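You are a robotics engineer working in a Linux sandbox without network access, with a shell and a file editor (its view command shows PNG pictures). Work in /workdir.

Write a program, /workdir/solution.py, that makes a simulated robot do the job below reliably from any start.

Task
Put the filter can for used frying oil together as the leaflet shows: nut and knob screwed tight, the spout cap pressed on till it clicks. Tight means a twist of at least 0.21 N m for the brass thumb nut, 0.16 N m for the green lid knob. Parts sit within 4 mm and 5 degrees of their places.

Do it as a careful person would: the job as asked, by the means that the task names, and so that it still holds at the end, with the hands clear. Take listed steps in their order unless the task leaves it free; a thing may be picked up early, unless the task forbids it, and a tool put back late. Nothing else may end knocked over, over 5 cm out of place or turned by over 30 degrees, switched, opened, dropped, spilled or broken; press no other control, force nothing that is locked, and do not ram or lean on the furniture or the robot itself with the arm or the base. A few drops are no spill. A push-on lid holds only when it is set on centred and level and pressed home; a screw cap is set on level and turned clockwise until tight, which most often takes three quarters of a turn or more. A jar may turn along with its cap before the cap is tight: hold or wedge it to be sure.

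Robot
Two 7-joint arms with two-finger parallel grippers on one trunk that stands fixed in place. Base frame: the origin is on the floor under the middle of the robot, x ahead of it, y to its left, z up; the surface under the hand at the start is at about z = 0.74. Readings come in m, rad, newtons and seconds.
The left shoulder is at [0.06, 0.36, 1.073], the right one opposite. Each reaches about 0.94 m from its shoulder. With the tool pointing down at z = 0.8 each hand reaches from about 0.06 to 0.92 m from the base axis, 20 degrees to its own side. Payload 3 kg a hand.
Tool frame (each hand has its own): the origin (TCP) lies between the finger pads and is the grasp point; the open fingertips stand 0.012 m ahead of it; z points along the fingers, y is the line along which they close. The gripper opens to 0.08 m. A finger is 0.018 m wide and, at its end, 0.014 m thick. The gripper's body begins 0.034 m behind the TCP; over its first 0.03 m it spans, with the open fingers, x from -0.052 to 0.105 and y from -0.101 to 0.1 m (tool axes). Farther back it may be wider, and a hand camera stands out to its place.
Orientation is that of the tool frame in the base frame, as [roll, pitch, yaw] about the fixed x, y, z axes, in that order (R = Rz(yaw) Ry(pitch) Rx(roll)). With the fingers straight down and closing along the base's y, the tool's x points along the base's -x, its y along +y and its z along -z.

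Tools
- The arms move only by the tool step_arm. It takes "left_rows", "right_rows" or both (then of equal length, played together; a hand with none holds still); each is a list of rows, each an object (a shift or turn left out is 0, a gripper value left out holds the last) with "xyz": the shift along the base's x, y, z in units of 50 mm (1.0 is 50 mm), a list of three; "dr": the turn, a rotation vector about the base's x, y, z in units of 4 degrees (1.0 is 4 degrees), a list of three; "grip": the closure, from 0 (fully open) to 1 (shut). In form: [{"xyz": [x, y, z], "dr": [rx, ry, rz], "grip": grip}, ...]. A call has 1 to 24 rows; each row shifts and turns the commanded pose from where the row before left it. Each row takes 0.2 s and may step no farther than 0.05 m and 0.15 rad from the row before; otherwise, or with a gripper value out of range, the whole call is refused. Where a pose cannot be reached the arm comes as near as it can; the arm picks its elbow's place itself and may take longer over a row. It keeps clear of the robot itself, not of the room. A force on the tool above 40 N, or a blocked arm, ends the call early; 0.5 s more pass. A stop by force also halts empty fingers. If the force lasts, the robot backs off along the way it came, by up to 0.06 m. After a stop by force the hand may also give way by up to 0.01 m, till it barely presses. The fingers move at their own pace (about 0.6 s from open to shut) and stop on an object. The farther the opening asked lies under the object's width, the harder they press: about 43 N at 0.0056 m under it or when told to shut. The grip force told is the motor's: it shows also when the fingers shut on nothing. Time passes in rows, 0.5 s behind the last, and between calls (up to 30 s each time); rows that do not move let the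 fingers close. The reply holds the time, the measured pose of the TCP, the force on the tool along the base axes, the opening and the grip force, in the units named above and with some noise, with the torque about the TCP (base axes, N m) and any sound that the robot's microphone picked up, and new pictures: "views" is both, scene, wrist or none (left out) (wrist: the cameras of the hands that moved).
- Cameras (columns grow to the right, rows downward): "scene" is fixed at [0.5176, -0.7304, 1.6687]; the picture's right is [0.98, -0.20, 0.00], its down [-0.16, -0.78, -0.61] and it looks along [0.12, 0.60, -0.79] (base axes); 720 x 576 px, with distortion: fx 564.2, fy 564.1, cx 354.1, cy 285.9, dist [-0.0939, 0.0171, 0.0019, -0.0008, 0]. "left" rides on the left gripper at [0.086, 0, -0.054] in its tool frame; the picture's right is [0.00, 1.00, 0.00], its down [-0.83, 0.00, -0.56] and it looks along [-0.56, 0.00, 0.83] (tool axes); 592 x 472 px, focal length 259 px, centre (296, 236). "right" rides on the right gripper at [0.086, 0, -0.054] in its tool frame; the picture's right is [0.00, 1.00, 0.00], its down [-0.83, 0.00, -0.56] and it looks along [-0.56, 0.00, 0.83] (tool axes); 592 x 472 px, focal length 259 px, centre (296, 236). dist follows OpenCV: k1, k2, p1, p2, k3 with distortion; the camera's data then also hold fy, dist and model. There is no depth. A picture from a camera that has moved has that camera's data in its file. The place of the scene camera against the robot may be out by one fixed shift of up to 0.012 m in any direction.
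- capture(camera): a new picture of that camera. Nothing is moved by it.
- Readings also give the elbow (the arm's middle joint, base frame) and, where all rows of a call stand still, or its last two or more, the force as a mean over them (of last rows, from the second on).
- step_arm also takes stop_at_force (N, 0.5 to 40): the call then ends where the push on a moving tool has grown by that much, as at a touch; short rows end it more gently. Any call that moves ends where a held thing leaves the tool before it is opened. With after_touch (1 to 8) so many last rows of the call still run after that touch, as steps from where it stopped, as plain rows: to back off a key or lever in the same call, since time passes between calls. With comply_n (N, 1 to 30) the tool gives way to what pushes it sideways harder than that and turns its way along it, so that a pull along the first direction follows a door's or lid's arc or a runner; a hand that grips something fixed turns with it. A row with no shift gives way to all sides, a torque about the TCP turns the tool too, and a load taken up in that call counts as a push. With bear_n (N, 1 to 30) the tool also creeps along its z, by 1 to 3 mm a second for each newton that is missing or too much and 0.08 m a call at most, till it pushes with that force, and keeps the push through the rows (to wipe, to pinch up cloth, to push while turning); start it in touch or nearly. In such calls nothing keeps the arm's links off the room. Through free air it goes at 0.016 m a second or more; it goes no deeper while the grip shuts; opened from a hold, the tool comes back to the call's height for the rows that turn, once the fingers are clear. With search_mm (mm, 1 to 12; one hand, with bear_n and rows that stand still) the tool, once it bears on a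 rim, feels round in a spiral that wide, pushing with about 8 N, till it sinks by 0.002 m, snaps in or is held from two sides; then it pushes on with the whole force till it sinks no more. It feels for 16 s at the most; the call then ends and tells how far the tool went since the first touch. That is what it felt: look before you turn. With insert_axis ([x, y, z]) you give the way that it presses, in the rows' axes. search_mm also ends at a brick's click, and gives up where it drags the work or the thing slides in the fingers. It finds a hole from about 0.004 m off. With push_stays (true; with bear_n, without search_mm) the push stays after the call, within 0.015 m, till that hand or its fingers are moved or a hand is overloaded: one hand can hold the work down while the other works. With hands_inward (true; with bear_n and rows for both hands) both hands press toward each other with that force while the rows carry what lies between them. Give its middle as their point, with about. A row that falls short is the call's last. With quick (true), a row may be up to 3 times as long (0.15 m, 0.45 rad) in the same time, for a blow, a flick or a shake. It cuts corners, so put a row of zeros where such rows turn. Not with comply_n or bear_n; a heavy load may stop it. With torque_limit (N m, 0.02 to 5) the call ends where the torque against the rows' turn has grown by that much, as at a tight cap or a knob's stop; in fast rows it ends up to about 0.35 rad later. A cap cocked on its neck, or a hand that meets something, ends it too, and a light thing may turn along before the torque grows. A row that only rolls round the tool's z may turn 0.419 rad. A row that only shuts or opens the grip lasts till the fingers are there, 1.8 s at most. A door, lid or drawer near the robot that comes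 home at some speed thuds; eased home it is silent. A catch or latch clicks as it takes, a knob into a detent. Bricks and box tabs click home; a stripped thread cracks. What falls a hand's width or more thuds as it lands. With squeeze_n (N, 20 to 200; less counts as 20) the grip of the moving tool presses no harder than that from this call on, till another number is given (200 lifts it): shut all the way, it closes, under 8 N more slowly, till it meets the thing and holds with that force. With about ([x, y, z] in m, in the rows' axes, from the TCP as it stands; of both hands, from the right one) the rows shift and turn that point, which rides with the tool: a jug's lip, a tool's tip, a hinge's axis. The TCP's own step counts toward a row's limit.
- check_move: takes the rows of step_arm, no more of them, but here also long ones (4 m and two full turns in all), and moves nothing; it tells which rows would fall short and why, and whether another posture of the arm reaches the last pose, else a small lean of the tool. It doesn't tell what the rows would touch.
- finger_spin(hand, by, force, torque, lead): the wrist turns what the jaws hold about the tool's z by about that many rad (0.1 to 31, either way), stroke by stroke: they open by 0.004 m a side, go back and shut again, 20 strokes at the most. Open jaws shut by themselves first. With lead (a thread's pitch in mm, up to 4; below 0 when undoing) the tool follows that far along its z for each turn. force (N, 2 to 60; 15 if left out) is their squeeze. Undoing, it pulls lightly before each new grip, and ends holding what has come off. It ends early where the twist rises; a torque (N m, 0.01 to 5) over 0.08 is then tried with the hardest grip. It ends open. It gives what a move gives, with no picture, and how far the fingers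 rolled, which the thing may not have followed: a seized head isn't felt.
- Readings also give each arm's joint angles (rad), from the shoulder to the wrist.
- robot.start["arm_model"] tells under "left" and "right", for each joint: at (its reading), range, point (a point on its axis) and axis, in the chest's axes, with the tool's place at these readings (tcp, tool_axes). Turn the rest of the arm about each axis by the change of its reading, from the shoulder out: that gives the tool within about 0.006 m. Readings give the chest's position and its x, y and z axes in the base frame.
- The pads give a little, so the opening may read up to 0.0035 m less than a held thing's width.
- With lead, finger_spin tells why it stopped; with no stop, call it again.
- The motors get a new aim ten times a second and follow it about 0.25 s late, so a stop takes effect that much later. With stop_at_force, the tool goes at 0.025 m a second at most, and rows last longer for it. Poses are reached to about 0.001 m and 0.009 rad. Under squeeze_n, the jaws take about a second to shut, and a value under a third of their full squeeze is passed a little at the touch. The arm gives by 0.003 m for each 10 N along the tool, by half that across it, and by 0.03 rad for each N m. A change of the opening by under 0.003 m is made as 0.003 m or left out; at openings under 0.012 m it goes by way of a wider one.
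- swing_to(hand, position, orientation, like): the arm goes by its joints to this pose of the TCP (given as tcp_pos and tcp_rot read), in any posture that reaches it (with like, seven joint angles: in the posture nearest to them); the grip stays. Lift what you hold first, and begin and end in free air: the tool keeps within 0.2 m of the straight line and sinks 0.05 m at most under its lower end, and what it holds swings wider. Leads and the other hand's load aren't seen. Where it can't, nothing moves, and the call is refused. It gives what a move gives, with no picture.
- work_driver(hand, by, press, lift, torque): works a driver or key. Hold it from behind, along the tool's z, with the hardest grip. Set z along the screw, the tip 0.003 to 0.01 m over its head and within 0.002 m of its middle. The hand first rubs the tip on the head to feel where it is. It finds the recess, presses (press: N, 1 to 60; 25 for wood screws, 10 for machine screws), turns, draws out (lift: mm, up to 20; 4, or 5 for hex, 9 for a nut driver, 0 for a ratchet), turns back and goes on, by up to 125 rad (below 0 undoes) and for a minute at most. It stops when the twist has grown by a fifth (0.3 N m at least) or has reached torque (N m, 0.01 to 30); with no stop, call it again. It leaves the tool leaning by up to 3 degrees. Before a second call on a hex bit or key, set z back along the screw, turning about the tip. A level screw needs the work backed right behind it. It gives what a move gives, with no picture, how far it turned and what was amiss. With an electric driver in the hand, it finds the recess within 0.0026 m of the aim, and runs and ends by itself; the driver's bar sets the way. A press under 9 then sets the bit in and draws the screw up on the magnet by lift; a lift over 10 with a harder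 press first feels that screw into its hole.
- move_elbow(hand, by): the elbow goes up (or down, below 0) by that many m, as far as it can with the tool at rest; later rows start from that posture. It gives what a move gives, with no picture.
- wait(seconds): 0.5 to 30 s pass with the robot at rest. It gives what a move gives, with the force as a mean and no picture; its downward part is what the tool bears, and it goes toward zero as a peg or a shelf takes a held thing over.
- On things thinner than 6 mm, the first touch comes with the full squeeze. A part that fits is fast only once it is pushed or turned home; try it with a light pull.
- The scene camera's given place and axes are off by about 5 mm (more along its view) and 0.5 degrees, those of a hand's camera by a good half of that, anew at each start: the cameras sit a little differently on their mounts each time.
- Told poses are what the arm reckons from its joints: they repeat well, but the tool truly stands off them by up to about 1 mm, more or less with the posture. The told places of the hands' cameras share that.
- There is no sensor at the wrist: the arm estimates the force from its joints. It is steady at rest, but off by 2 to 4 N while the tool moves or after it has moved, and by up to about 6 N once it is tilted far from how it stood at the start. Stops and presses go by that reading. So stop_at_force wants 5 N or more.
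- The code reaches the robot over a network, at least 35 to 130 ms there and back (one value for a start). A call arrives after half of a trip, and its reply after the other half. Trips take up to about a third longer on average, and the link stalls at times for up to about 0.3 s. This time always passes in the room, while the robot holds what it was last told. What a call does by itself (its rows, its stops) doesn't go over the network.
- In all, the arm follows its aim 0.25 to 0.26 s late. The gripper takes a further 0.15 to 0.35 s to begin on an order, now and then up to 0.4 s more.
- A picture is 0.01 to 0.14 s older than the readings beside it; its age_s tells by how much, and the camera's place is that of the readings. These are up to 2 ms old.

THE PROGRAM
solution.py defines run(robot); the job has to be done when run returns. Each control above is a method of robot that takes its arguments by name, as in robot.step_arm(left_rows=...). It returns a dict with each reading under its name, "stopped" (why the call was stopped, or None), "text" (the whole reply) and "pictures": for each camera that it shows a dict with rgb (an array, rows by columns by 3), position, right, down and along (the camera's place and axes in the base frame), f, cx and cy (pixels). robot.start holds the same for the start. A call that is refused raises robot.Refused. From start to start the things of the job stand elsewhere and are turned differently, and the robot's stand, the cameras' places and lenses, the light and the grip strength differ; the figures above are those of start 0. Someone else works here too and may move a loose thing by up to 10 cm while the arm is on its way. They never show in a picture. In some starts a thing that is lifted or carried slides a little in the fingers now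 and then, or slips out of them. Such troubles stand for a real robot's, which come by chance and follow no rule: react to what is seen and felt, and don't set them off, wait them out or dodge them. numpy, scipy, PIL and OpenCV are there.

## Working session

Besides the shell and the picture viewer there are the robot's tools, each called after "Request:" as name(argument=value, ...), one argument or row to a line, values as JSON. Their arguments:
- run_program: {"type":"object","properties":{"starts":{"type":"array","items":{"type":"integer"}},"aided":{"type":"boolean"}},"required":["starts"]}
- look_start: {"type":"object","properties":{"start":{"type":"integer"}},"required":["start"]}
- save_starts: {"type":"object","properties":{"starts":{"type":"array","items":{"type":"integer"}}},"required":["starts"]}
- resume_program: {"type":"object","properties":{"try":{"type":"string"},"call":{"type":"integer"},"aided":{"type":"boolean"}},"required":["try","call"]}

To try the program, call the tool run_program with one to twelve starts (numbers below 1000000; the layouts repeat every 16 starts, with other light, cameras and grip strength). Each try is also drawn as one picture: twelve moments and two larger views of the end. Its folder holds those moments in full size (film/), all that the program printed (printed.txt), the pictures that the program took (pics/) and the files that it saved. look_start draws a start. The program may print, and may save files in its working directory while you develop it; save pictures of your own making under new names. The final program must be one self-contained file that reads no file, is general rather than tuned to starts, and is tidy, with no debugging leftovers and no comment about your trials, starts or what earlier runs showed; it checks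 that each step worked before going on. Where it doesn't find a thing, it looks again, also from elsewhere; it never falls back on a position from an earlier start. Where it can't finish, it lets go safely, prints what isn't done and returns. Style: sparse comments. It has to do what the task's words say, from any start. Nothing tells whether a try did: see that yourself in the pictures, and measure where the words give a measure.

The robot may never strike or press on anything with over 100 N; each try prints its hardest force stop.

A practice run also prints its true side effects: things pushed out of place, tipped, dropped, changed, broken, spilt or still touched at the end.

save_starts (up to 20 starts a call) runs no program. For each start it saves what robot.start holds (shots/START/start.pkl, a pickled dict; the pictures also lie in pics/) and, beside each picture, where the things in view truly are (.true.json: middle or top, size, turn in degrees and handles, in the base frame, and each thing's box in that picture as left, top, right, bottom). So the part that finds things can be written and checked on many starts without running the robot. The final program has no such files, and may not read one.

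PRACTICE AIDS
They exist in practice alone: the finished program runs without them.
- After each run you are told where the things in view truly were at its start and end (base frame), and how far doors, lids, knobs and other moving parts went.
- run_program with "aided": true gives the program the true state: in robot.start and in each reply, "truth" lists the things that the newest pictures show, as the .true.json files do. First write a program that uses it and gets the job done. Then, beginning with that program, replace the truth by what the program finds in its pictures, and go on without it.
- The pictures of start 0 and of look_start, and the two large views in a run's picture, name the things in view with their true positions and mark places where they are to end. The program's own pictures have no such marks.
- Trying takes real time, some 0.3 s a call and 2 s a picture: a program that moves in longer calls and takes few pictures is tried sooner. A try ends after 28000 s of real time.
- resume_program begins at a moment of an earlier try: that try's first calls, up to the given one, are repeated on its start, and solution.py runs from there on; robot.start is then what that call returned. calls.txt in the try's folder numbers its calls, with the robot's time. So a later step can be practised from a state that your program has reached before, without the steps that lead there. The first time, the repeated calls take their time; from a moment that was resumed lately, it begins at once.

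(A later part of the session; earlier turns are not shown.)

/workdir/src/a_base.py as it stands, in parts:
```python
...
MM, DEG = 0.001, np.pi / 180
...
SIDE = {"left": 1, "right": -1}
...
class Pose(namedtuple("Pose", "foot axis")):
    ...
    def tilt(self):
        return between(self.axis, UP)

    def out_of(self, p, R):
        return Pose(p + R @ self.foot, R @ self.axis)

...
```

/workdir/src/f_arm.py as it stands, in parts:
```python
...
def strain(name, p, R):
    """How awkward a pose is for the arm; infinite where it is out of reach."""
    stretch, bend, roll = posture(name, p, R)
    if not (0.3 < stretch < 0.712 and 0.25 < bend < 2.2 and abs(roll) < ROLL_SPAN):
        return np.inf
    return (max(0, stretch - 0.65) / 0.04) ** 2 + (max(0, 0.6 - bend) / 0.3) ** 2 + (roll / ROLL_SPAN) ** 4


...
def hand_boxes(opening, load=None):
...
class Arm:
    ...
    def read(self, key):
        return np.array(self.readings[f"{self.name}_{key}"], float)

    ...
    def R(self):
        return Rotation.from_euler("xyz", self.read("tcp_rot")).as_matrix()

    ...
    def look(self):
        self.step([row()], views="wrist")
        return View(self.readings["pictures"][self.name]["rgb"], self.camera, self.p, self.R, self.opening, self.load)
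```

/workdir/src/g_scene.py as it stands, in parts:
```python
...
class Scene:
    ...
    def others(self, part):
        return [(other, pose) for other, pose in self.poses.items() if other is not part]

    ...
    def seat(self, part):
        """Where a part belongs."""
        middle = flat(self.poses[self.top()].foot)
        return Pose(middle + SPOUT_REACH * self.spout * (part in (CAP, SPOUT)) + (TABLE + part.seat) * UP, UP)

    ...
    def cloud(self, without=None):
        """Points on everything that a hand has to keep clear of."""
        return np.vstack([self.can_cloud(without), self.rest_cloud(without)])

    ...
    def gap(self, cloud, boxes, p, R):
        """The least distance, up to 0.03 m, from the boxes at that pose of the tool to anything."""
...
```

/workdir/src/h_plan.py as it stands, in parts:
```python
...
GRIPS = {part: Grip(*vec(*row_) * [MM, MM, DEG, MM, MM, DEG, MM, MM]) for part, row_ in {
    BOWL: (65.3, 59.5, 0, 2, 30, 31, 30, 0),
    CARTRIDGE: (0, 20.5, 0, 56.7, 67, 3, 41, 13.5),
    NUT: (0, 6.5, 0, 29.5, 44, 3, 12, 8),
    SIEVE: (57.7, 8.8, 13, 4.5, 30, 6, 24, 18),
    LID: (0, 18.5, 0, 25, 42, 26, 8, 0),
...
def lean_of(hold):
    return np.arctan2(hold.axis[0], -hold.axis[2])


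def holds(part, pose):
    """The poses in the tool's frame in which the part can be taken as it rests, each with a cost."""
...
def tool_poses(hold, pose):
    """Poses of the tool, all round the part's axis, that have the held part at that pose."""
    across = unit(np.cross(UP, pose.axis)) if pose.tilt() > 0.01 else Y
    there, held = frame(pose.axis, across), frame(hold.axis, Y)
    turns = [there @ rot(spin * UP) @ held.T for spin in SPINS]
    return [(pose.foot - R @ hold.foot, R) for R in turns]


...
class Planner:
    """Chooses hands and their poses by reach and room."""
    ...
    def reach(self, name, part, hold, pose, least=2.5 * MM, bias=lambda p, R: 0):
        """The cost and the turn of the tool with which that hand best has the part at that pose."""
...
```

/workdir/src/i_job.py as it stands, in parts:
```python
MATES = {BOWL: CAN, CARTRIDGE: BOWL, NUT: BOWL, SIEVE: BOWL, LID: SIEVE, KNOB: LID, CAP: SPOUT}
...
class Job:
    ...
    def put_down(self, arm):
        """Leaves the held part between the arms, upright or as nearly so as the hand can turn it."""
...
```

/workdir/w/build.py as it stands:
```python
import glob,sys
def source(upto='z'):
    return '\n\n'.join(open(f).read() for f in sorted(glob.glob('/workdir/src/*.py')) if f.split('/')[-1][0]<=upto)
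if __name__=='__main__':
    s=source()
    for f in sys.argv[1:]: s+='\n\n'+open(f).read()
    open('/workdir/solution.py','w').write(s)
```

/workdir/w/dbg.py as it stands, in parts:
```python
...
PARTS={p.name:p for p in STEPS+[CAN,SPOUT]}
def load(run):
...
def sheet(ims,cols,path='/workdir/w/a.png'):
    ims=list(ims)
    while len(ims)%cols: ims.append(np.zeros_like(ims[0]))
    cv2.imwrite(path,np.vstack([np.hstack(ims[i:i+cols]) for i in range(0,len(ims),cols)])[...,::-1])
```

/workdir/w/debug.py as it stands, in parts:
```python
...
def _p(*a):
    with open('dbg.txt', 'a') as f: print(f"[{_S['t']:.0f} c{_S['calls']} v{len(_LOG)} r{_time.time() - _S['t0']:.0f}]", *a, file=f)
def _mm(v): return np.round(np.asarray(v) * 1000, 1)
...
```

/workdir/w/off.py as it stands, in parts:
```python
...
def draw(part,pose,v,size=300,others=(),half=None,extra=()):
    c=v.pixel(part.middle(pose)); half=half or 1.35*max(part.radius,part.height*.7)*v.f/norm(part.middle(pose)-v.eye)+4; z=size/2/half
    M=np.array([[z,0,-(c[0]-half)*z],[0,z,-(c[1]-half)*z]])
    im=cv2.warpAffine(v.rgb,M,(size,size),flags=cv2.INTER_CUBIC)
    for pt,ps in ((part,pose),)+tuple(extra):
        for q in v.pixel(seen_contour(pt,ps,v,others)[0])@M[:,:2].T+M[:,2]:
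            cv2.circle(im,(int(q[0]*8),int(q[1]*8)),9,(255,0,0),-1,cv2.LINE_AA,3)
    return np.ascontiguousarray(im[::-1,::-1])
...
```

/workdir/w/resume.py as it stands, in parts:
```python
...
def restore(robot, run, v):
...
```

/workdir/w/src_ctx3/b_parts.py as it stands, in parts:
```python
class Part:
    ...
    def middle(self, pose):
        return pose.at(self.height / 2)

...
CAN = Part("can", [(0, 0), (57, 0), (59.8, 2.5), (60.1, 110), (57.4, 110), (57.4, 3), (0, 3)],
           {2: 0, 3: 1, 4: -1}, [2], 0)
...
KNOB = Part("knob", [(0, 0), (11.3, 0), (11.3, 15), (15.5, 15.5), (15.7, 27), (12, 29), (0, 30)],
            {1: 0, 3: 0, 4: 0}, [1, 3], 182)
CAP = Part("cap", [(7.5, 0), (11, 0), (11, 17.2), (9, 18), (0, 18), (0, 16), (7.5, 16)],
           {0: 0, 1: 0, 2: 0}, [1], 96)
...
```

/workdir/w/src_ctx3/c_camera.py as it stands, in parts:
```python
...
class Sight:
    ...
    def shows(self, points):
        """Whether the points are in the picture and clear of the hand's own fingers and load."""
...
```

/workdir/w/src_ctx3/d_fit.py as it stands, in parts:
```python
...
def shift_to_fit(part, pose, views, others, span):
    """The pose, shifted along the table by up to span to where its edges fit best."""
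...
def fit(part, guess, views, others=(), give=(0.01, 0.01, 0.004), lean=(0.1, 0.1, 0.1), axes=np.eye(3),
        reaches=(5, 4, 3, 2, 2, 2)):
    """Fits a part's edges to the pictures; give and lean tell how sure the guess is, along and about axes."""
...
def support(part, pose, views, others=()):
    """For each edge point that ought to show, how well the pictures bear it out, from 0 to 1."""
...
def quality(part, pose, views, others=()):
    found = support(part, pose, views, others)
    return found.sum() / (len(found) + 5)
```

View /workdir/start0/pics/000_scene.png

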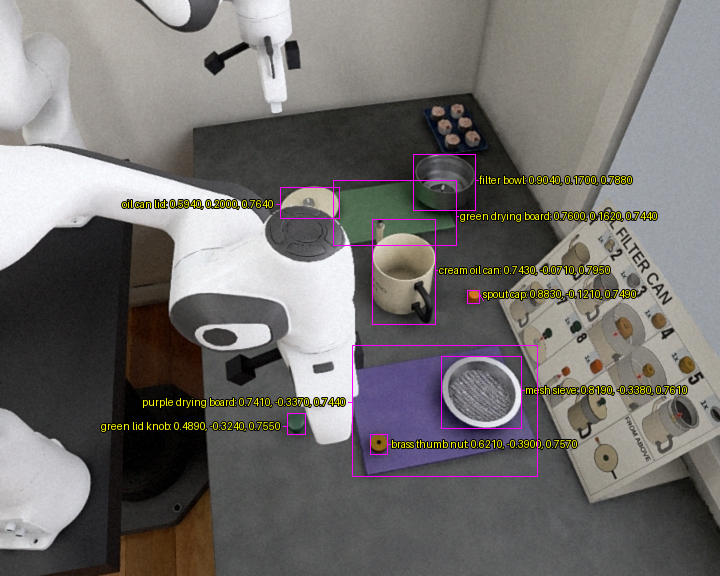

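```bash
cd /workdir/w && cat > t.py <<'EOF'
from dbg import *
V,d=load('022_start2')
v=V[81]; sc=v.scene
sc.fitted.append(KNOB)
print(sc.poses[CAP], sc.poses[CAP].tilt()/DEG, sc.boards, sc.spout, sc.poses[CAN])
pl=Planner(sc,sc.cloud(CAP))
t=time.time()
for c,hold in holds(CAP,sc.poses[CAP]):
    for name in SIDE:
        r=pl.reach(name,CAP,hold,sc.poses[CAP])
        boxes=hand_boxes(GRIPS[CAP].wide)
        g=[(round(sc.gap(pl.cloud,boxes,p,R)*1000,1),round(strain(name,p,R),1)) for p,R in tool_poses(hold,sc.poses[CAP]) if R[2,2]<-.6]
        if g and name=='right': print(name,round(c,1),round(lean_of(hold)/DEG),r[0],max(g))
print(time.time()-t)
for i in range(len(V)):
    if 'cap' in d['log'][i]['truth']: print(i,d['log'][i]['truth']['cap']); break
EOF
python t.py
```

```text
Pose(foot=array([ 0.56, -0.24,  0.75]), axis=array([ 0.15,  0.99, -0.02])) 91.03108797542245 [array([[ 0.8 , -0.44],
       [ 0.5 , -0.44],
       [ 0.5 , -0.24],
       [ 0.8 , -0.24]]), array([[0.53, 0.07],
       [0.53, 0.24],
       [0.82, 0.24],
       [0.82, 0.07]])] [-0.03  1.    0.  ] Pose(foot=array([ 0.67, -0.08,  0.74]), axis=array([0., 0., 1.]))
right 14.9 -142 inf (np.float64(-53.4), np.float64(0.3))
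right 15.2 -142 inf (np.float64(-51.6), np.float64(0.3))
right 15.6 -142 inf (np.float64(-50.3), np.float64(0.3))
right 16.3 -142 inf (np.float64(-49.1), np.float64(0.3))
right 14.1 -135 inf (np.float64(-38.8), np.float64(0.2))
right 14.4 -135 inf (np.float64(-36.7), np.float64(0.2))
right 14.8 -135 inf (np.float64(-35.2), np.float64(0.2))
right 15.5 -135 inf (np.float64(-33.8), np.float64(0.2))
right 13.4 -128 inf (np.float64(-23.5), np.float64(0.2))
right 13.6 -128 inf (np.float64(-21.1), np.float64(0.2))
right 14.0 -128 inf (np.float64(-19.5), np.float64(0.2))
right 14.7 -128 inf (np.float64(-17.9), np.float64(0.2))
right 12.6 -120 inf (np.float64(-7.7), np.float64(0.2))
right 12.8 -120 inf (np.float64(-5.0), np.float64(0.2))
right 13.3 -120 inf (np.float64(-3.3), np.float64(0.2))
right 13.9 -120 inf (np.float64(-4.2), np.float64(0.2))
right 11.8 -112 inf (np.float64(-1.8), np.float64(0.6))
right 12.0 -112 inf (np.float64(0.0), np.float64(0.6))
right 12.5 -112 inf (np.float64(-5.1), np.float64(0.6))
right 13.1 -112 inf (np.float64(-3.2), np.float64(0.6))
right 11.0 -105 inf (np.float64(-9.0), np.float64(1.0))
right 11.2 -105 inf (np.float64(-6.1), np.float64(1.0))
right 11.7 -105 inf (np.float64(-4.1), np.float64(1.0))
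right 12.4 -105 inf (np.float64(-2.2), np.float64(1.0))
right 10.2 -98 inf (np.float64(-8.0), np.float64(1.2))
right 10.5 -98 inf (np.float64(-5.0), np.float64(1.2))
right 10.9 -98 inf (np.float64(-3.0), np.float64(1.1))
right 11.6 -98 inf (np.float64(-1.0), np.float64(1.1))
right 9.4 -90 inf (np.float64(-6.8), np.float64(0.8))
right 9.7 -90 inf (np.float64(-3.8), np.float64(0.8))
right 10.1 -90 inf (np.float64(-1.8), np.float64(0.8))
right 10.8 -90 inf (np.float64(0.0), np.float64(0.8))
right 8.6 -82 inf (np.float64(-5.3), np.float64(0.3))
right 8.9 -82 inf (np.float64(-2.4), np.float64(0.3))
right 9.3 -82 inf (np.float64(-0.4), np.float64(0.3))
right 10.0 -82 inf (np.float64(0.0), np.float64(0.3))
right 7.9 -75 inf (np.float64(-3.7), np.float64(0.0))
right 8.1 -75 inf (np.float64(-0.8), np.float64(0.0))
right 8.5 -75 inf (np.float64(0.0), np.float64(0.0))
right 9.2 -75 inf (np.float64(0.0), np.float64(0.0))
right 7.1 -68 inf (np.float64(-1.9), np.float64(0.0))
right 7.3 -68 inf (np.float64(0.0), np.float64(0.0))
right 7.8 -68 inf (np.float64(0.0), np.float64(0.0))
right 8.4 -68 inf (np.float64(0.0), np.float64(0.0))
right 6.3 -60 inf (np.float64(-2.4), np.float64(0.0))
right 6.5 -60 inf (np.float64(0.0), np.float64(0.0))
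right 7.0 -60 inf (np.float64(0.0), np.float64(0.0))
right 7.6 -60 inf (np.float64(0.0), np.float64(0.0))
right 5.5 -52 inf (np.float64(-2.6), np.float64(0.0))
right 5.7 -52 inf (np.float64(-0.2), np.float64(0.0))
right 6.2 -52 inf (np.float64(0.0), np.float64(0.0))
right 6.9 -52 inf (np.float64(0.0), np.float64(0.0))
right 4.7 -45 inf (np.float64(-2.5), np.float64(0.0))
right 5.0 -45 inf (np.float64(-0.4), np.float64(0.0))
right 5.4 -45 inf (np.float64(0.0), np.float64(0.0))
right 6.1 -45 inf (np.float64(0.0), np.float64(0.0))
right 4.7 45 inf (np.float64(-34.9), inf)
right 5.0 45 inf (np.float64(-32.9), inf)
right 5.4 45 inf (np.float64(-31.5), inf)
right 6.1 45 inf (np.float64(-30.1), inf)
right 5.5 52 inf (np.float64(-19.8), inf)
right 5.7 52 inf (np.float64(-17.4), inf)
right 6.2 52 inf (np.float64(-15.9), inf)
right 6.9 52 inf (np.float64(-14.3), inf)
right 6.3 60 inf (np.float64(-4.1), inf)
right 6.5 60 inf (np.float64(-1.5), inf)
right 7.0 60 inf (np.float64(0.0), inf)
right 7.6 60 inf (np.float64(0.0), inf)
right 7.1 68 inf (np.float64(-1.9), inf)
right 7.3 68 inf (np.float64(0.0), inf)
right 7.8 68 inf (np.float64(0.0), inf)
right 8.4 68 inf (np.float64(0.0), inf)
right 7.9 75 inf (np.float64(-3.7), inf)
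right 8.1 75 inf (np.float64(-0.8), inf)
right 8.5 75 inf (np.float64(0.0), inf)
right 9.2 75 inf (np.float64(0.0), inf)
right 8.6 82 inf (np.float64(-5.3), inf)
right 8.9 82 inf (np.float64(-2.4), inf)
right 9.3 82 inf (np.float64(-0.4), inf)
right 10.0 82 inf (np.float64(0.0), inf)
right 9.4 90 inf (np.float64(-6.8), inf)
right 9.7 90 inf (np.float64(-3.8), inf)
right 10.1 90 inf (np.float64(-1.8), inf)
right 10.8 90 inf (np.float64(0.0), inf)
right 10.2 98 inf (np.float64(-8.0), np.float64(2.0))
right 10.5 98 inf (np.float64(-5.0), np.float64(1.9))
right 10.9 98 inf (np.float64(-3.0), np.float64(1.9))
right 11.6 98 inf (np.float64(-1.0), np.float64(1.9))
right 11.0 105 inf (np.float64(-9.0), np.float64(1.5))
right 11.2 105 inf (np.float64(-6.1), np.float64(1.4))
right 11.7 105 inf (np.float64(-4.1), np.float64(1.4))
right 12.4 105 inf (np.float64(-2.2), np.float64(1.4))
right 11.8 112 inf (np.float64(-1.8), np.float64(0.8))
right 12.0 112 inf (np.float64(0.0), np.float64(0.8))
right 12.5 112 inf (np.float64(-5.1), np.float64(0.8))
right 13.1 112 inf (np.float64(-3.2), np.float64(0.8))
right 12.6 120 inf (np.float64(-2.3), np.float64(0.3))
right 12.8 120 inf (np.float64(0.0), np.float64(0.3))
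right 13.3 120 inf (np.float64(0.0), np.float64(0.3))
right 13.9 120 inf (np.float64(-4.2), np.float64(0.3))
right 13.4 128 inf (np.float64(-2.5), np.float64(0.1))
right 13.6 128 inf (np.float64(-0.1), np.float64(0.1))
right 14.0 128 inf (np.float64(0.0), np.float64(0.1))
right 14.7 128 inf (np.float64(0.0), np.float64(0.1))
right 14.1 135 inf (np.float64(-2.5), np.float64(0.1))
right 14.4 135 inf (np.float64(-0.4), np.float64(0.1))
right 14.8 135 inf (np.float64(0.0), np.float64(0.1))
right 15.5 135 inf (np.float64(0.0), np.float64(0.1))
right 14.9 142 inf (np.float64(-7.0), np.float64(0.1))
right 15.2 142 inf (np.float64(-5.1), np.float64(0.1))
right 15.6 142 inf (np.float64(-3.8), np.float64(0.1))
right 16.3 142 inf (np.float64(-2.6), np.float64(0.1))
3.256864070892334
0 {'name': 'spout cap', 'centre': [0.565, -0.226, 0.751], 'size': [0.022, 0.022, 0.018], 'yaw': -9.0, 'tilt': 89, 'foot_top_z': [0.735, 0.766]}
```

```bash
cd /workdir && ls runs/022_start2/film | head -20; cat runs/022_start3/dbg.txt | grep -v '>>' | awk 'NR<=140' | cut -c1-190 | grep -E 'SURVEY|PICK|PUT|CHECK|STEADY|strokes|!!|END' 
```

```text
00_0s.png
01_42s.png
02_76s.png
03_119s.png
04_171s.png
05_243s.png
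06_381s.png
07_527s.png
08_685s.png
09_805s.png
10_944s.png
11_1087s.png
[0 c0 v0] SURVEY BOWL
[32 c20 v6] PICK BOWL
[77 c43 v11] PUT_IN LEFT
[117 c63 v14] CHECK_FITTED LEFT BOWL
[127 c67 v16] PICK CARTRIDGE
[170 c91 v21] PUT_IN LEFT
[213 c112 v24] CHECK_FITTED LEFT CARTRIDGE
[223 c116 v26] PICK NUT
[265 c135 v31] PUT_IN RIGHT
[548 c278 v34]   strokes L-0.06 L-0.03 L-0.01 L0.00 L-0.01 L-0.01 L-0.03 L-0.03 L0.10 L0.06 s0.31 s0.24 s0.14 s0.26
[548 c278 v34] CHECK_FITTED RIGHT NUT
[556 c282 v36] PICK SIEVE
[594 c305 v41] PUT_IN RIGHT
[636 c328 v44] CHECK_FITTED RIGHT SIEVE
[644 c332 v46] PICK LID
[686 c354 v51] PUT_IN LEFT
[728 c373 v54] CHECK_FITTED LEFT LID
[735 c377 v56] PICK KNOB
[781 c402 v61] PUT_IN RIGHT
[963 c499 v64]   strokes L0.05 L0.00 L0.01 L0.07 L0.22 s0.32 s0.12 s0.13 s0.48
[963 c499 v64] CHECK_FITTED RIGHT KNOB
[972 c503 v66] PICK CAP
[1020 c527 v71] PUT_IN LEFT
[1047 c535 v73] STEADY_CAN RIGHT
[1060 c541 v74] !! Lost the lid is not where it was ['put_in', 'measure_mate', 'measure_level', 'check_seen'] op 21.1
[1060 c541 v74] SURVEY CAP
[1102 c560 v80] PUT_IN LEFT
[1127 c568 v82] STEADY_CAN RIGHT
[1168 c593 v83] CHECK_FITTED LEFT CAP
[1177 c597 v85] !! Trouble the cap does not sit right ['persist', 'fit_part', 'check_fitted'] op 21.1
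[1177 c597 v85] PICK CAP
[1233 c622 v90] PUT_IN LEFT
[1233 c622 v90] PUT_DOWN LEFT
[1240 c625 v90] !! Lost something is in the left hand's way ['persist', 'fit_part', 'put_down', 'travel'] op 20.7
[1240 c625 v90] SURVEY CAP
```

```bash
cd /workdir/w && cat > t.py <<'EOF'
from dbg import *
V,d=load('022_start2')
v=V[81]; sc=v.scene
np.set_printoptions(precision=4)
print(sc.poses[CAP], CAP.middle(sc.poses[CAP]), sc.boards[0])
ims=[]
for i in range(6):
    v=V[i]
    if v.shows(CAP.middle(sc.poses[CAP])[None])[0]:
        c=sc.boards[0]; im=draw(CAP,sc.poses[CAP],v,400,half=40); ims.append(im)
sheet(ims,3)
EOF
python t.py
```

```text
Pose(foot=array([ 0.5638, -0.2359,  0.7502]), axis=array([ 0.1511,  0.9884, -0.018 ])) [ 0.5651 -0.227   0.7501] [[ 0.7967 -0.4424]
 [ 0.4958 -0.4357]
 [ 0.5002 -0.235 ]
 [ 0.8012 -0.2417]]
```

View /workdir/w/a.png

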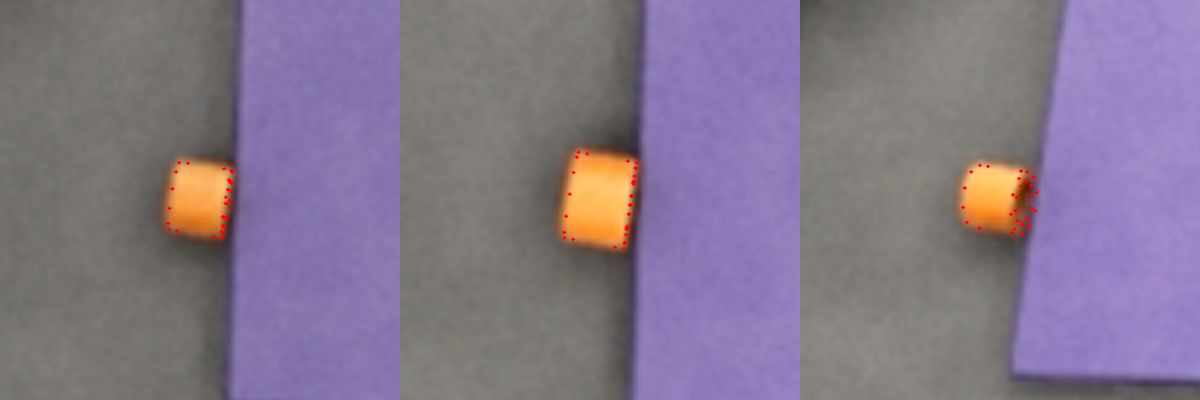

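```bash
cd /workdir && cat runs/024_start0/dbg.txt | cut -c1-220 | tail -40; tail -8 runs/024_start0/calls.txt | cut -c1-250; echo; cat runs/025_start0/dbg.txt | cut -c1-200 | tail -30; cat w/x.py
```

```text
[0 c0 v0 r198] PUT_DOWN LEFT
[258 c2 v1 r203]   load hold [19.4 70.3 33.1] -30.5 seen [19.4 70.3 33.1] -30.5 true [12.8 63.9 30.9] tilt 0.3/9 q 0.16 op 2.6 F 43.2
[258 c2 v1 r203] [669.9 -51.2 988.9] [171.7  29.9  70.8] [ 1.7  0.2 -0.6]
[260 c4 v2 r207]   load hold [19.7 70.5 33.6] -31.3 seen [19.7 70.5 33.6] -31.3 true [13.5 64.  30.8] tilt 1.2/9 q 0.08 op 2.6 F 42.8
[260 c4 v2 r207] [606.1 -27.7 988.2] [171.7  30.   67.2] [ 4.1 -0.1 -0.5]
[263 c6 v3 r211]   load hold [20.1 70.8 34.3] -32.7 seen [20.1 70.8 34.3] -32.7 true [13.1 64.3 31.3] tilt 2.9/9 q 0.05 op 2.6 F 43.3
[263 c6 v3 r211] [541.9  -4.2 988.6] [172.   30.1  63.8] [ 2.2  0.2 -2.9]
[265 c8 v4 r215]   load hold [20.  70.7 34.2] -33.0 seen [20.  70.7 34.2] -33.0 true [13.  63.4 31.1] tilt 3.4/9 q 0.01 op 2.6 F 42.7
[265 c8 v4 r215] [477.7  19.3 988.5] [172.   29.8  60. ] [ 0.6  0.5 -0.7]
[266 c9 v4 r216] STOP stopped in row 3 (left hand): the held thing left the tool; the commanded pose is now the measured one
[266 c9 v4 r216]   >> heard: thud
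[266 c9 v4 r216] !! Lost the bowl slipped out of the fingers ['travel', 'follow', 'follow', 'step'] op 2.6
[266 c9 v4 r216] Traceback (most recent call last):
  File "solution.py", line 1705, in run
    try: body(robot)
         ~~~~^^^^^^^
  File "solution.py", line 1722, in run
    job.put_down(arm)
    ~~~~~~~~~~~~^^^^^
  File "solution.py", line 1610, in new
    r = old(self, *a, **k)
  File "solution.py", line 1358, in put_down
    self.travel(arm, p + 0.03 * UP, R)
    ~~~~~~~~~~~^^^^^^^^^^^^^^^^^^^^^^^
  File "solution.py", line 1130, in travel
    arm.follow([pose for a, b in zip(stops, stops[1:]) for pose in way(arm.name, a, b, stride)])
    ~~~~~~~~~~^^^^^^^^^^^^^^^^^^^^^^^^^^^^^^^^^^^^^^^^^^^^^^^^^^^^^^^^^^^^^^^^^^^^^^^^^^^^^^^^^^
  File "solution.py", line 1720, in follow
    old(poses[k:k+4]); v=arm.look(); job.check_load(arm,v); _p(_mm(arm.p),arm.read('tcp_rot')/DEG,arm.read('contact_force'))
    ~~~^^^^^^^^^^^^^^
  File "solution.py", line 718, in follow
    stopped = self.step([row(p1 - p0, rotvec(R1 @ R0.T)) for (p0, R0), (p1, R1) in zip(poses, poses[1:])])
  File "solution.py", line 1610, in new
    r = old(self, *a, **k)
  File "solution.py", line 714, in step
    raise Lost(f"the {lost.name} slipped out of the fingers")
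<run_path>.Lost: the bowl slipped out of the fingers

[266 c9 v4 r216] END bowl [-205.7   55.7  103. ] 9 | cartridge [-201.7 -114.3  -84. ] 0 | nut [-120.7 -320.3 -104. ] 0 | sieve [  77.3 -268.3 -128.5] 0 | lid [-147.7  269.7 -150.5] 6 | knob [-252.7 -254.3 -182. ] 0 | cap
156 258.3 s step_arm
157 259.7 s step_arm
158 260.5 s step_arm
159 261.8 s step_arm
160 262.6 s step_arm
161 264.0 s step_arm
162 264.8 s step_arm
163 266.1 s step_arm

[0 c0 v0 r2] [669.4 -51.2 943.4]
[258 c1 v0 r4] [718.9 -65.2 979.5] [ 0.1   0.81  0.56  1.33  0.13  0.86 -1.48] [ 0.66  0.95 -0.91] 2.6 42.7
[258 c2 v0 r5] [734.3 -70.4 990. ] [ 0.13  0.86  0.54  1.2   0.11  0.93 -1.46] [ 0.67  1.01 -0.87] 2.6 42.9
[260 c3 v0 r7] [690.8 -13.  990.2] [-0.05  0.64  0.61  1.59  0.21  0.8  -1.57] [ 0.61  0.91 -1.  ] 2.6 43.0
[261 c4 v0 r9] [645.9  43.5 990.2] [-0.22  0.46  0.69  1.88  0.33  0.74 -1.7 ] [ 0.56  0.85 -1.11] 2.6 43.0
[262 c5 v0 r11] [601.1  99.9 990.1] [-0.39  0.27  0.77  2.11  0.5   0.74 -1.88] [ 0.5   0.83 -1.21] 2.6 42.6
[263 c6 v0 r12] [650.7 150.  990.6] [-0.41  0.37  0.7   1.97  0.41  0.83 -1.9 ] [ 0.53  0.93 -1.27] 2.6 42.6
[264 c7 v0 r14] [700.3 200.4 990. ] [-0.42  0.48  0.63  1.79  0.33  0.93 -1.92] [ 0.57  1.03 -1.31] 2.6 42.7
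[266 c8 v0 r16] [673.  137.7 990. ] [-0.36  0.44  0.67  1.87  0.36  0.84 -1.85] [ 0.56  0.95 -1.24] 2.6 43.2
[267 c9 v0 r18] [645.7  75.3 990.1] [-0.28  0.42  0.7   1.92  0.36  0.76 -1.77] [ 0.54  0.87 -1.16] 2.6 43.1
[268 c10 v0 r20] [618.9  12.8 989.7] [-0.18  0.42  0.72  1.94  0.35  0.68 -1.66] [ 0.54  0.8  -1.08] 2.6 42.6
[269 c11 v0 r22] [600.6 -29.1 990.5] [-0.11  0.43  0.72  1.93  0.33  0.64 -1.58] [ 0.54  0.76 -1.01] 2.6 43.1
[270 c12 v0 r24] [667.4 -50.5 990.6] [ 0.    0.63  0.63  1.62  0.19  0.75 -1.51] [ 0.61  0.86 -0.96] 2.6 43.1
[272 c13 v0 r26] [735.  -70.5 989.7] [ 0.13  0.87  0.55  1.2   0.1   0.93 -1.46] [ 0.67  1.01 -0.87] 2.6 43.1
[273 c14 v0 r28] [665.9 -43.4 989.7] [-0.02  0.62  0.64  1.64  0.2   0.75 -1.51] [ 0.6   0.86 -0.97] 2.6 43.0
[274 c15 v0 r30] [595.5 -17.9 990. ] [-0.15  0.41  0.75  1.97  0.34  0.64 -1.6 ] [ 0.53  0.76 -1.03] 2.6 42.9
[276 c16 v0 r31] [550.7   0.5 989.3] [-0.25  0.27  0.84  2.15  0.49  0.6  -1.7 ] [ 0.49  0.71 -1.06] 2.6 42.9
[277 c17 v0 r32] [479.6  20.  989.9] [-0.33  0.01  0.94  2.36  0.81  0.63 -1.89] [ 0.42  0.64 -1.07] 2.2 42.8
[278 c18 v0 r34] [450.4  30.2 989.4] [-0.31 -0.12  0.93  2.45  0.96  0.68 -1.97] [ 0.39  0.61 -1.07] 2.2 42.8
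[279 c19 v0 r35] [419.5  39.6 990.5] [-0.25 -0.25  0.89  2.53  1.07  0.74 -2.03] [ 0.36  0.59 -1.07] 2.2 42.4
[279 c19 v0 r35] END bowl | cartridge | nut | sieve | lid | knob | cap cpu 1 elbow y max 0.3998
@resumed
def run(robot):
    job=restore(robot,'022_start0',28); arm=job.arms['left']
    np.set_printoptions(precision=2)
    R=arm.R; _p(_mm(arm.p))
    for goal in [(.735,-.07,.99),(.6,.1,.99),(.7,.2,.99),(.6,-.03,.99),(.735,-.07,.99),(.55,0,.99),(.48,.02,.99),(.45,.03,.99),(.42,.04,.99)]:
        poses=way('left',(arm.p,arm.R),(vec(*goal),R),.025)
        for k in range(0,len(poses)-1,3):
            try: arm.follow(poses[k:k+4])
            finally: _p(_mm(arm.p),arm.read('joint angles'),np.round(posture('left',arm.p,arm.R),2),_mm(arm.opening),arm.read('grip_force'))
```

```bash
cd /workdir && cat > w/x.py <<'EOF'
@resumed
def run(robot):
    job=restore(robot,'022_start0',28); arm=job.arms['left']
    np.set_printoptions(precision=2)
    old=arm.follow
    def follow(poses):
        for k in range(0,len(poses)-1,2):
            try: old(poses[k:k+3])
            finally: _p(_mm(arm.p),arm.read('tcp_rot')/DEG,arm.read('joint angles'),_mm(arm.read('elbow')),_mm(arm.opening),arm.read('grip_force'),arm.read('contact_force'))
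    arm.follow=follow
    try: job.put_down(arm)
    finally: arm.look()
EOF
python w/build.py w/debug.py w/resume.py w/x.py
```

```text
(no output)
```

Request:
resume_program(
  try="022_start0",
  call=154,
  aided=true,
)

```text
start 0: the program ran to its end; ended at 283 s after 16 calls; force stops 0; side effects: none; picture: runs/026_start0/film.png
truly, at the start (base frame, m): cream oil can middle [0.743, -0.071, 0.795], turned -77.0 degrees; filter bowl middle [0.904, 0.17, 0.788], turned -109.0 degrees; filter cartridge middle [0.54, -0.184, 0.754], turned -167.0 degrees; mesh sieve middle [0.819, -0.338, 0.761], turned 89.0 degrees; oil can lid middle [0.594, 0.2, 0.764], turned 18.0 degrees; brass thumb nut middle [0.621, -0.39, 0.757], turned 89.0 degrees; green lid knob middle [0.489, -0.324, 0.755], turned 9.0 degrees; spout cap middle [0.883, -0.121, 0.749], turned 72.0 degrees; purple drying board middle [0.741, -0.337, 0.744], turned -91.0 degrees; green drying board middle [0.76, 0.162, 0.744], turned -90.0 degrees
truly, at the end (base frame, m): cream oil can middle [0.742, -0.071, 0.795], turned -78.0 degrees; filter bowl middle [0.492, -0.007, 0.78], turned -169.0 degrees; filter cartridge middle [0.54, -0.184, 0.754], turned -167.0 degrees; mesh sieve middle [0.819, -0.338, 0.761], turned 89.0 degrees; oil can lid middle [0.594, 0.2, 0.764], turned 18.0 degrees; brass thumb nut middle [0.621, -0.39, 0.757], turned 89.0 degrees; green lid knob middle [0.489, -0.324, 0.755], turned 9.0 degrees; spout cap middle [0.883, -0.121, 0.749], turned 72.0 degrees; green drying board middle [0.76, 0.162, 0.744], turned -90.0 degrees
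```

```bash
cd /workdir && cat runs/026_start0/dbg.txt | cut -c1-220 | tail -40; grep -n -B3 -A12 'left the tool' runs/022_start0/dbg.txt | cut -c1-200 | head -60
```

```text
[0 c0 v0 r1] PUT_DOWN LEFT
[257 c1 v0 r2] [669.9 -51.  988.2] [171.72  29.91  70.82] [ 0.01  0.64  0.62  1.61  0.2   0.75 -1.51] [ 302.1  310.  1286.8] 2.6 42.7 [ 2.1  1.  -0.9]
[259 c2 v0 r4] [649.3 -44.7 989.3] [171.89  29.91  69.9 ] [-0.03  0.58  0.65  1.7   0.23  0.73 -1.54] [ 290.1  315.9 1301.1] 2.6 42.9 [ 1.5  0.7 -0.8]
[260 c3 v0 r4] [606.4 -28.8 988.4] [172.23  30.08  67.21] [-0.12  0.47  0.72  1.88  0.3   0.7  -1.63] [ 263.   328.9 1327.1] 2.6 42.8 [ 4.  -1.7 -3.1]
[261 c4 v0 r6] [563.3 -12.1 988.8] [172.    30.08  64.92] [-0.21  0.35  0.8   2.05  0.41  0.68 -1.73] [ 230.9  335.1 1350.1] 2.6 43.2 [ 2.9  0.5 -1.2]
[263 c5 v0 r8] [520.5   3.6 988.4] [172.12  30.19  62.8 ] [-0.29  0.22  0.88  2.19  0.55  0.69 -1.85] [ 193.2  333.9 1369.8] 2.6 42.7 [ 3.4  0.1 -1.7]
[265 c6 v0 r10] [477.5  18.3 989.7] [172.12  29.91  60.22] [-0.35  0.06  0.94  2.31  0.72  0.74 -2.  ] [ 145.   320.  1386.2] 2.6 43.0 [ 0.4  1.5 -2.6]
[266 c7 v0 r11] [435.3  33.9 989.3] [172.35  29.97  58.16] [-0.34 -0.12  0.92  2.43  0.89  0.83 -2.13] [  92.   301.1 1392.9] 2.6 43.2 [ 3.   2.6 -1.3]
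[267 c8 v0 r12] [434.2  33.9 980.7] [172.29  30.14  58.1 ] [-0.33 -0.1   0.93  2.44  0.89  0.81 -2.14] [  99.1  302.9 1391.9] 2.6 43.0 [ 2.7  1.7 -1.7]
[279 c12 v0 r22] [434.6  34.4 810.9] [172.4   30.02  58.21] [-0.18  0.5   0.81  2.44  0.71  0.26 -2.23] [ 270.1  337.2 1322. ] 2.6 43.1 [ 4.7  1.4 -1.7]
[281 c14 v0 r24] [437.6  44.2 828. ] [172.35  29.97  58.21] [-0.22  0.44  0.83  2.46  0.72  0.31 -2.23] [ 253.9  341.  1335. ] 30.3 0.1 [ 2.8  1.  -0.5]
[282 c15 v0 r24] [440.9  53.8 845.3] [172.35  29.97  58.21] [-0.27  0.37  0.86  2.48  0.73  0.37 -2.24] [ 236.1  343.9 1348. ] 30.3 0.0 [ 3.5  0.2 -0.2]
[283 c16 v1 r26] END bowl [-249.7   62.7  -80. ] 0 | cartridge [-201.7 -114.3  -84. ] 0 | nut [-120.7 -320.3 -104. ] 0 | sieve [  77.3 -268.3 -128.5] 0 | lid [-147.7  269.7 -150.5] 6 | knob [-252.7 -254.3 -182. ] 0 | cap
46-[242 c143 v29]   level can [741.8 -69.9 739.9] err [-0.2  1.  -0.1] tilt 0.2/0 q [0.79, 0.77, 0.69]
47-[256 c154 v29] !! Trouble the bowl stops short of its place ['fit_part', 'put_in', 'lower'] op 2.6
48-[256 c154 v29] PUT_DOWN LEFT
49:[260 c155 v29] STOP stopped in row 16 (left hand): the held thing left the tool; the commanded pose is now the measured one
50-[260 c155 v29]   >> heard: thud
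51-[260 c155 v29] !! Lost the bowl slipped out of the fingers ['put_down', 'travel', 'follow', 'step'] op 2.6
52-[260 c155 v29] END bowl [-7.7 -3.3 58. ] 9 | cartridge [-201.7 -114.3  -84. ] 0 | nut [-120.7 -320.3 -104. ] 0 | sieve [  77.3 -268.3 -128.5] 0 | lid [-147.7  269.7 -150.5] 6 | knob [-252.7 -254.3 
```

```bash
cd /workdir/w && cat > t.py <<'EOF'
from dbg import *
for run in ('022_start2','022_start0'):
    V,d=load(run); log=d['log']
    for i,e in enumerate(log):
        if e['tag'].startswith(('put_in','steady')) and e['load'] and (i+1==len(log) or log[i+1]['tag']!=e['tag']) and log[i-2]['tag'].startswith('put_in'):
            part=PARTS[e['load'][0]]; v=V[i]; sc=v.scene; mate=MATES[part]; g=sc.seat(mate); o=sc.others(mate)
            def f(views):
                pose=shift_to_fit(mate,g,views,o,.01); return fit(mate,pose,views,o,give=(.005,.005,.7*MM),lean=(.005,)*3)
            j=i
            while j>=0 and not log[j]['tag'].startswith('check_fitted'): j-=1
            a=f([V[i-2],V[i-1],v]); b=f([v])
            c=f([V[j-1],V[j]]) if j>0 else a; cc=f([V[j-1],V[j],v]) if j>0 else a
            s=support(mate,b,[v],o); w=copy(v); w.load=None
            print(run,i,part.name,e['hand'],log[j]['hand'],'n',len(s),round(s.mean(),2),'single',(b.foot-a.foot)*1e3,'old',(c.foot-a.foot)*1e3,'old+new',(cc.foot-a.foot)*1e3,'inhand q',round(quality(part,v.load.seen.out_of(*v.tool),[w]),2))
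EOF
python t.py; grep -h ' load ' ../runs/022_start3/dbg.txt | cut -c1-170
```

```text
022_start2 13 bowl left right n 137 0.71 single [ 0.46 -0.28 -1.32] old [0. 0. 0.] old+new [0. 0. 0.] inhand q 0.58
022_start2 23 cartridge left left n 229 0.78 single [ 0.33 -0.18 -0.7 ] old [ 0.38 -0.1  -0.47] old+new [ 0.33 -0.23 -0.61] inhand q 0.65
022_start2 44 nut right left n 219 0.86 single [ 0.09 -0.02  0.05] old [0.57 0.12 0.74] old+new [0.32 0.   0.41] inhand q 0.73
022_start2 54 sieve right right n 138 0.78 single [ 0.1   0.07 -0.17] old [ 0.5  -0.27 -0.24] old+new [ 0.42 -0.2  -0.23] inhand q 0.35
022_start2 64 lid right right n 41 0.87 single [ 0.03  0.33 -0.05] old [ 0.07 -0.09  0.16] old+new [ 0.08 -0.01  0.15] inhand q 0.73
022_start2 79 knob right right n 165 0.81 single [-0.13  0.12 -0.41] old [ 0.01 -0.08  0.39] old+new [ 0.08 -0.    0.07] inhand q 0.48
022_start0 28 bowl left left n 135 0.72 single [-0.02 -0.19  0.02] old [0. 0. 0.] old+new [0. 0. 0.] inhand q 0.15
[77 c43 v11]   load hold [ 1.9 64.2 31.6] -0.3 seen [ 1.9 64.2 31.6] -0.3 true [ 1.1 65.2 30.3] tilt 0.9/1 q 0.69 op 2.3 F 42.2
[93 c48 v13]   load hold [ 1.9 64.2 31.4] -0.2 seen [ 1.9 64.2 31.4] -0.2 true [ 1.8 65.4 30.1] tilt 0.6/0 q 0.77 op 2.3 F 43.0
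[99 c50 v14]   load hold [ 1.8 64.3 31.5] -0.2 seen [ 1.8 64.3 31.5] -0.2 true [ 0.8 63.8 30.9] tilt 0.2/0 q 0.74 op 2.3 F 43.0
[170 c91 v21]   load hold [-0.8  0.  17.5] -0.3 seen [-0.2  0.1 17.7] 0.3 true [-1.2 -0.  17.3] tilt 10.8/11 q 0.62 op 55.8 F 42.9
[187 c97 v23]   load hold [-0.8  0.  17.5] -0.3 seen [-0.2  0.1 17.7] 0.3 true [-0.5  1.  16.9] tilt 0.5/1 q 0.65 op 55.8 F 43.0
[195 c100 v24]   load hold [-0.8  0.  17.5] -0.3 seen [-0.2  0.1 17.7] 0.3 true [-0.8  0.  17.6] tilt 0.1/2 q 0.61 op 55.8 F 42.6
[265 c135 v31]   load hold [0.  0.  8.1] 0.2 seen [ 0.3 -0.   8.7] 0.5 true [ 0.6 -0.8  8.5] tilt 0.1/0 q 0.75 op 29.3 F 43.0
[280 c141 v33]   load hold [0.  0.  8.1] 0.2 seen [ 0.3 -0.   8.7] 0.5 true [0.2 0.4 8.4] tilt 0.2/0 q 0.73 op 29.3 F 42.8
[284 c143 v34]   load hold [0.  0.  8.1] 0.2 seen [ 0.3 -0.   8.7] 0.5 true [0.6 0.9 8.1] tilt 0.3/0 q 0.79 op 29.3 F 43.1
[594 c305 v41]   load hold [ 0.5 56.2 19.5] -0.5 seen [ 0.5 56.2 19.5] -0.5 true [ 0.3 56.2 17.1] tilt 0.5/1 q 0.57 op 4.3 F 42.9
[611 c311 v43]   load hold [ 0.3 56.2 19.6] -0.4 seen [ 0.3 56.2 19.6] -0.4 true [ 0.9 58.2 17.6] tilt 13.5/12 q 0.62 op 4.3 F 43.3
[621 c315 v44]   load hold [ 0.5 56.2 19.4] -0.4 seen [ 0.5 56.2 19.4] -0.4 true [ 1.1 56.4 17.3] tilt 0.1/1 q 0.54 op 4.3 F 43.5
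[686 c354 v51]   load hold [ 1.3 -0.  12.2] -4.6 seen [ 1.3 -0.  12.2] -4.6 true [ 1.2  0.5 10.5] tilt 0.4/0 q 0.78 op 25.0 F 43.4
[706 c360 v53]   load hold [ 1.4  0.1 12.2] -4.6 seen [ 1.4  0.1 12.2] -4.6 true [ 1.8  0.8 10.5] tilt 4.5/5 q 0.68 op 25.0 F 43.0
[714 c363 v54]   load hold [ 1.4  0.  12.3] -4.7 seen [ 1.4  0.  12.3] -4.7 true [ 0.9 -0.  10.7] tilt 0.3/1 q 0.74 op 25.0 F 43.2
[781 c402 v61]   load hold [0.1 0.  8.4] -0.3 seen [ 2.1 -0.2  7.3] -1.7 true [ 1.3 -0.7  8. ] tilt 0.1/0 q 0.52 op 30.4 F 43.3
[792 c406 v63]   load hold [0.1 0.  8.4] -0.3 seen [ 2.1 -0.2  7.3] -1.7 true [-0.6 -0.1  8.6] tilt 0.2/0 q 0.5 op 30.4 F 42.8
[803 c409 v64]   load hold [0.1 0.  8.4] -0.3 seen [ 2.1 -0.2  7.3] -1.7 true [0.5 1.3 8.2] tilt 0.1/0 q 0.51 op 30.4 F 42.9
[1020 c527 v71]   load hold [ 3.3 -0.1  4.8] -17.0 seen [ 6.5 -0.   2.4] -16.7 true [1.8 0.  7. ] tilt 3.1/0 q 0.73 op 21.1 F 42.9
[1035 c532 v73]   load hold [ 3.3 -0.1  4.8] -17.0 seen [ 6.5 -0.   2.4] -16.7 true [ 3.1 -0.9  6.1] tilt 16.7/20 q 0.53 op 21.1 F 42.7
[1060 c541 v74]   load hold [ 3.3 -0.1  4.8] -17.0 seen [ 6.5 -0.   2.4] -16.7 true [2.1 0.6 6.1] tilt 0.2/3 q 0.57 op 21.1 F 42.4
[1118 c566 v82]   load hold [ 3.3 -0.1  4.8] -17.0 seen [ 6.5 -0.   2.4] -16.7 true [2.6 0.3 6.7] tilt 17.1/20 q 0.61 op 21.1 F 43.4
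[1141 c574 v83]   load hold [ 3.3 -0.1  4.8] -17.0 seen [ 6.5 -0.   2.4] -16.7 true [ 1.4 -0.3  6.6] tilt 0.1/3 q 0.55 op 21.1 F 43.0
[1233 c622 v90]   load hold [3.3 0.  6.5] -25.1 seen [ 4.6 -0.1  5.8] -25.1 true [ 2.1 -0.4  6.7] tilt 1.1/13 q 0.21 op 21.1 F 43.6
```

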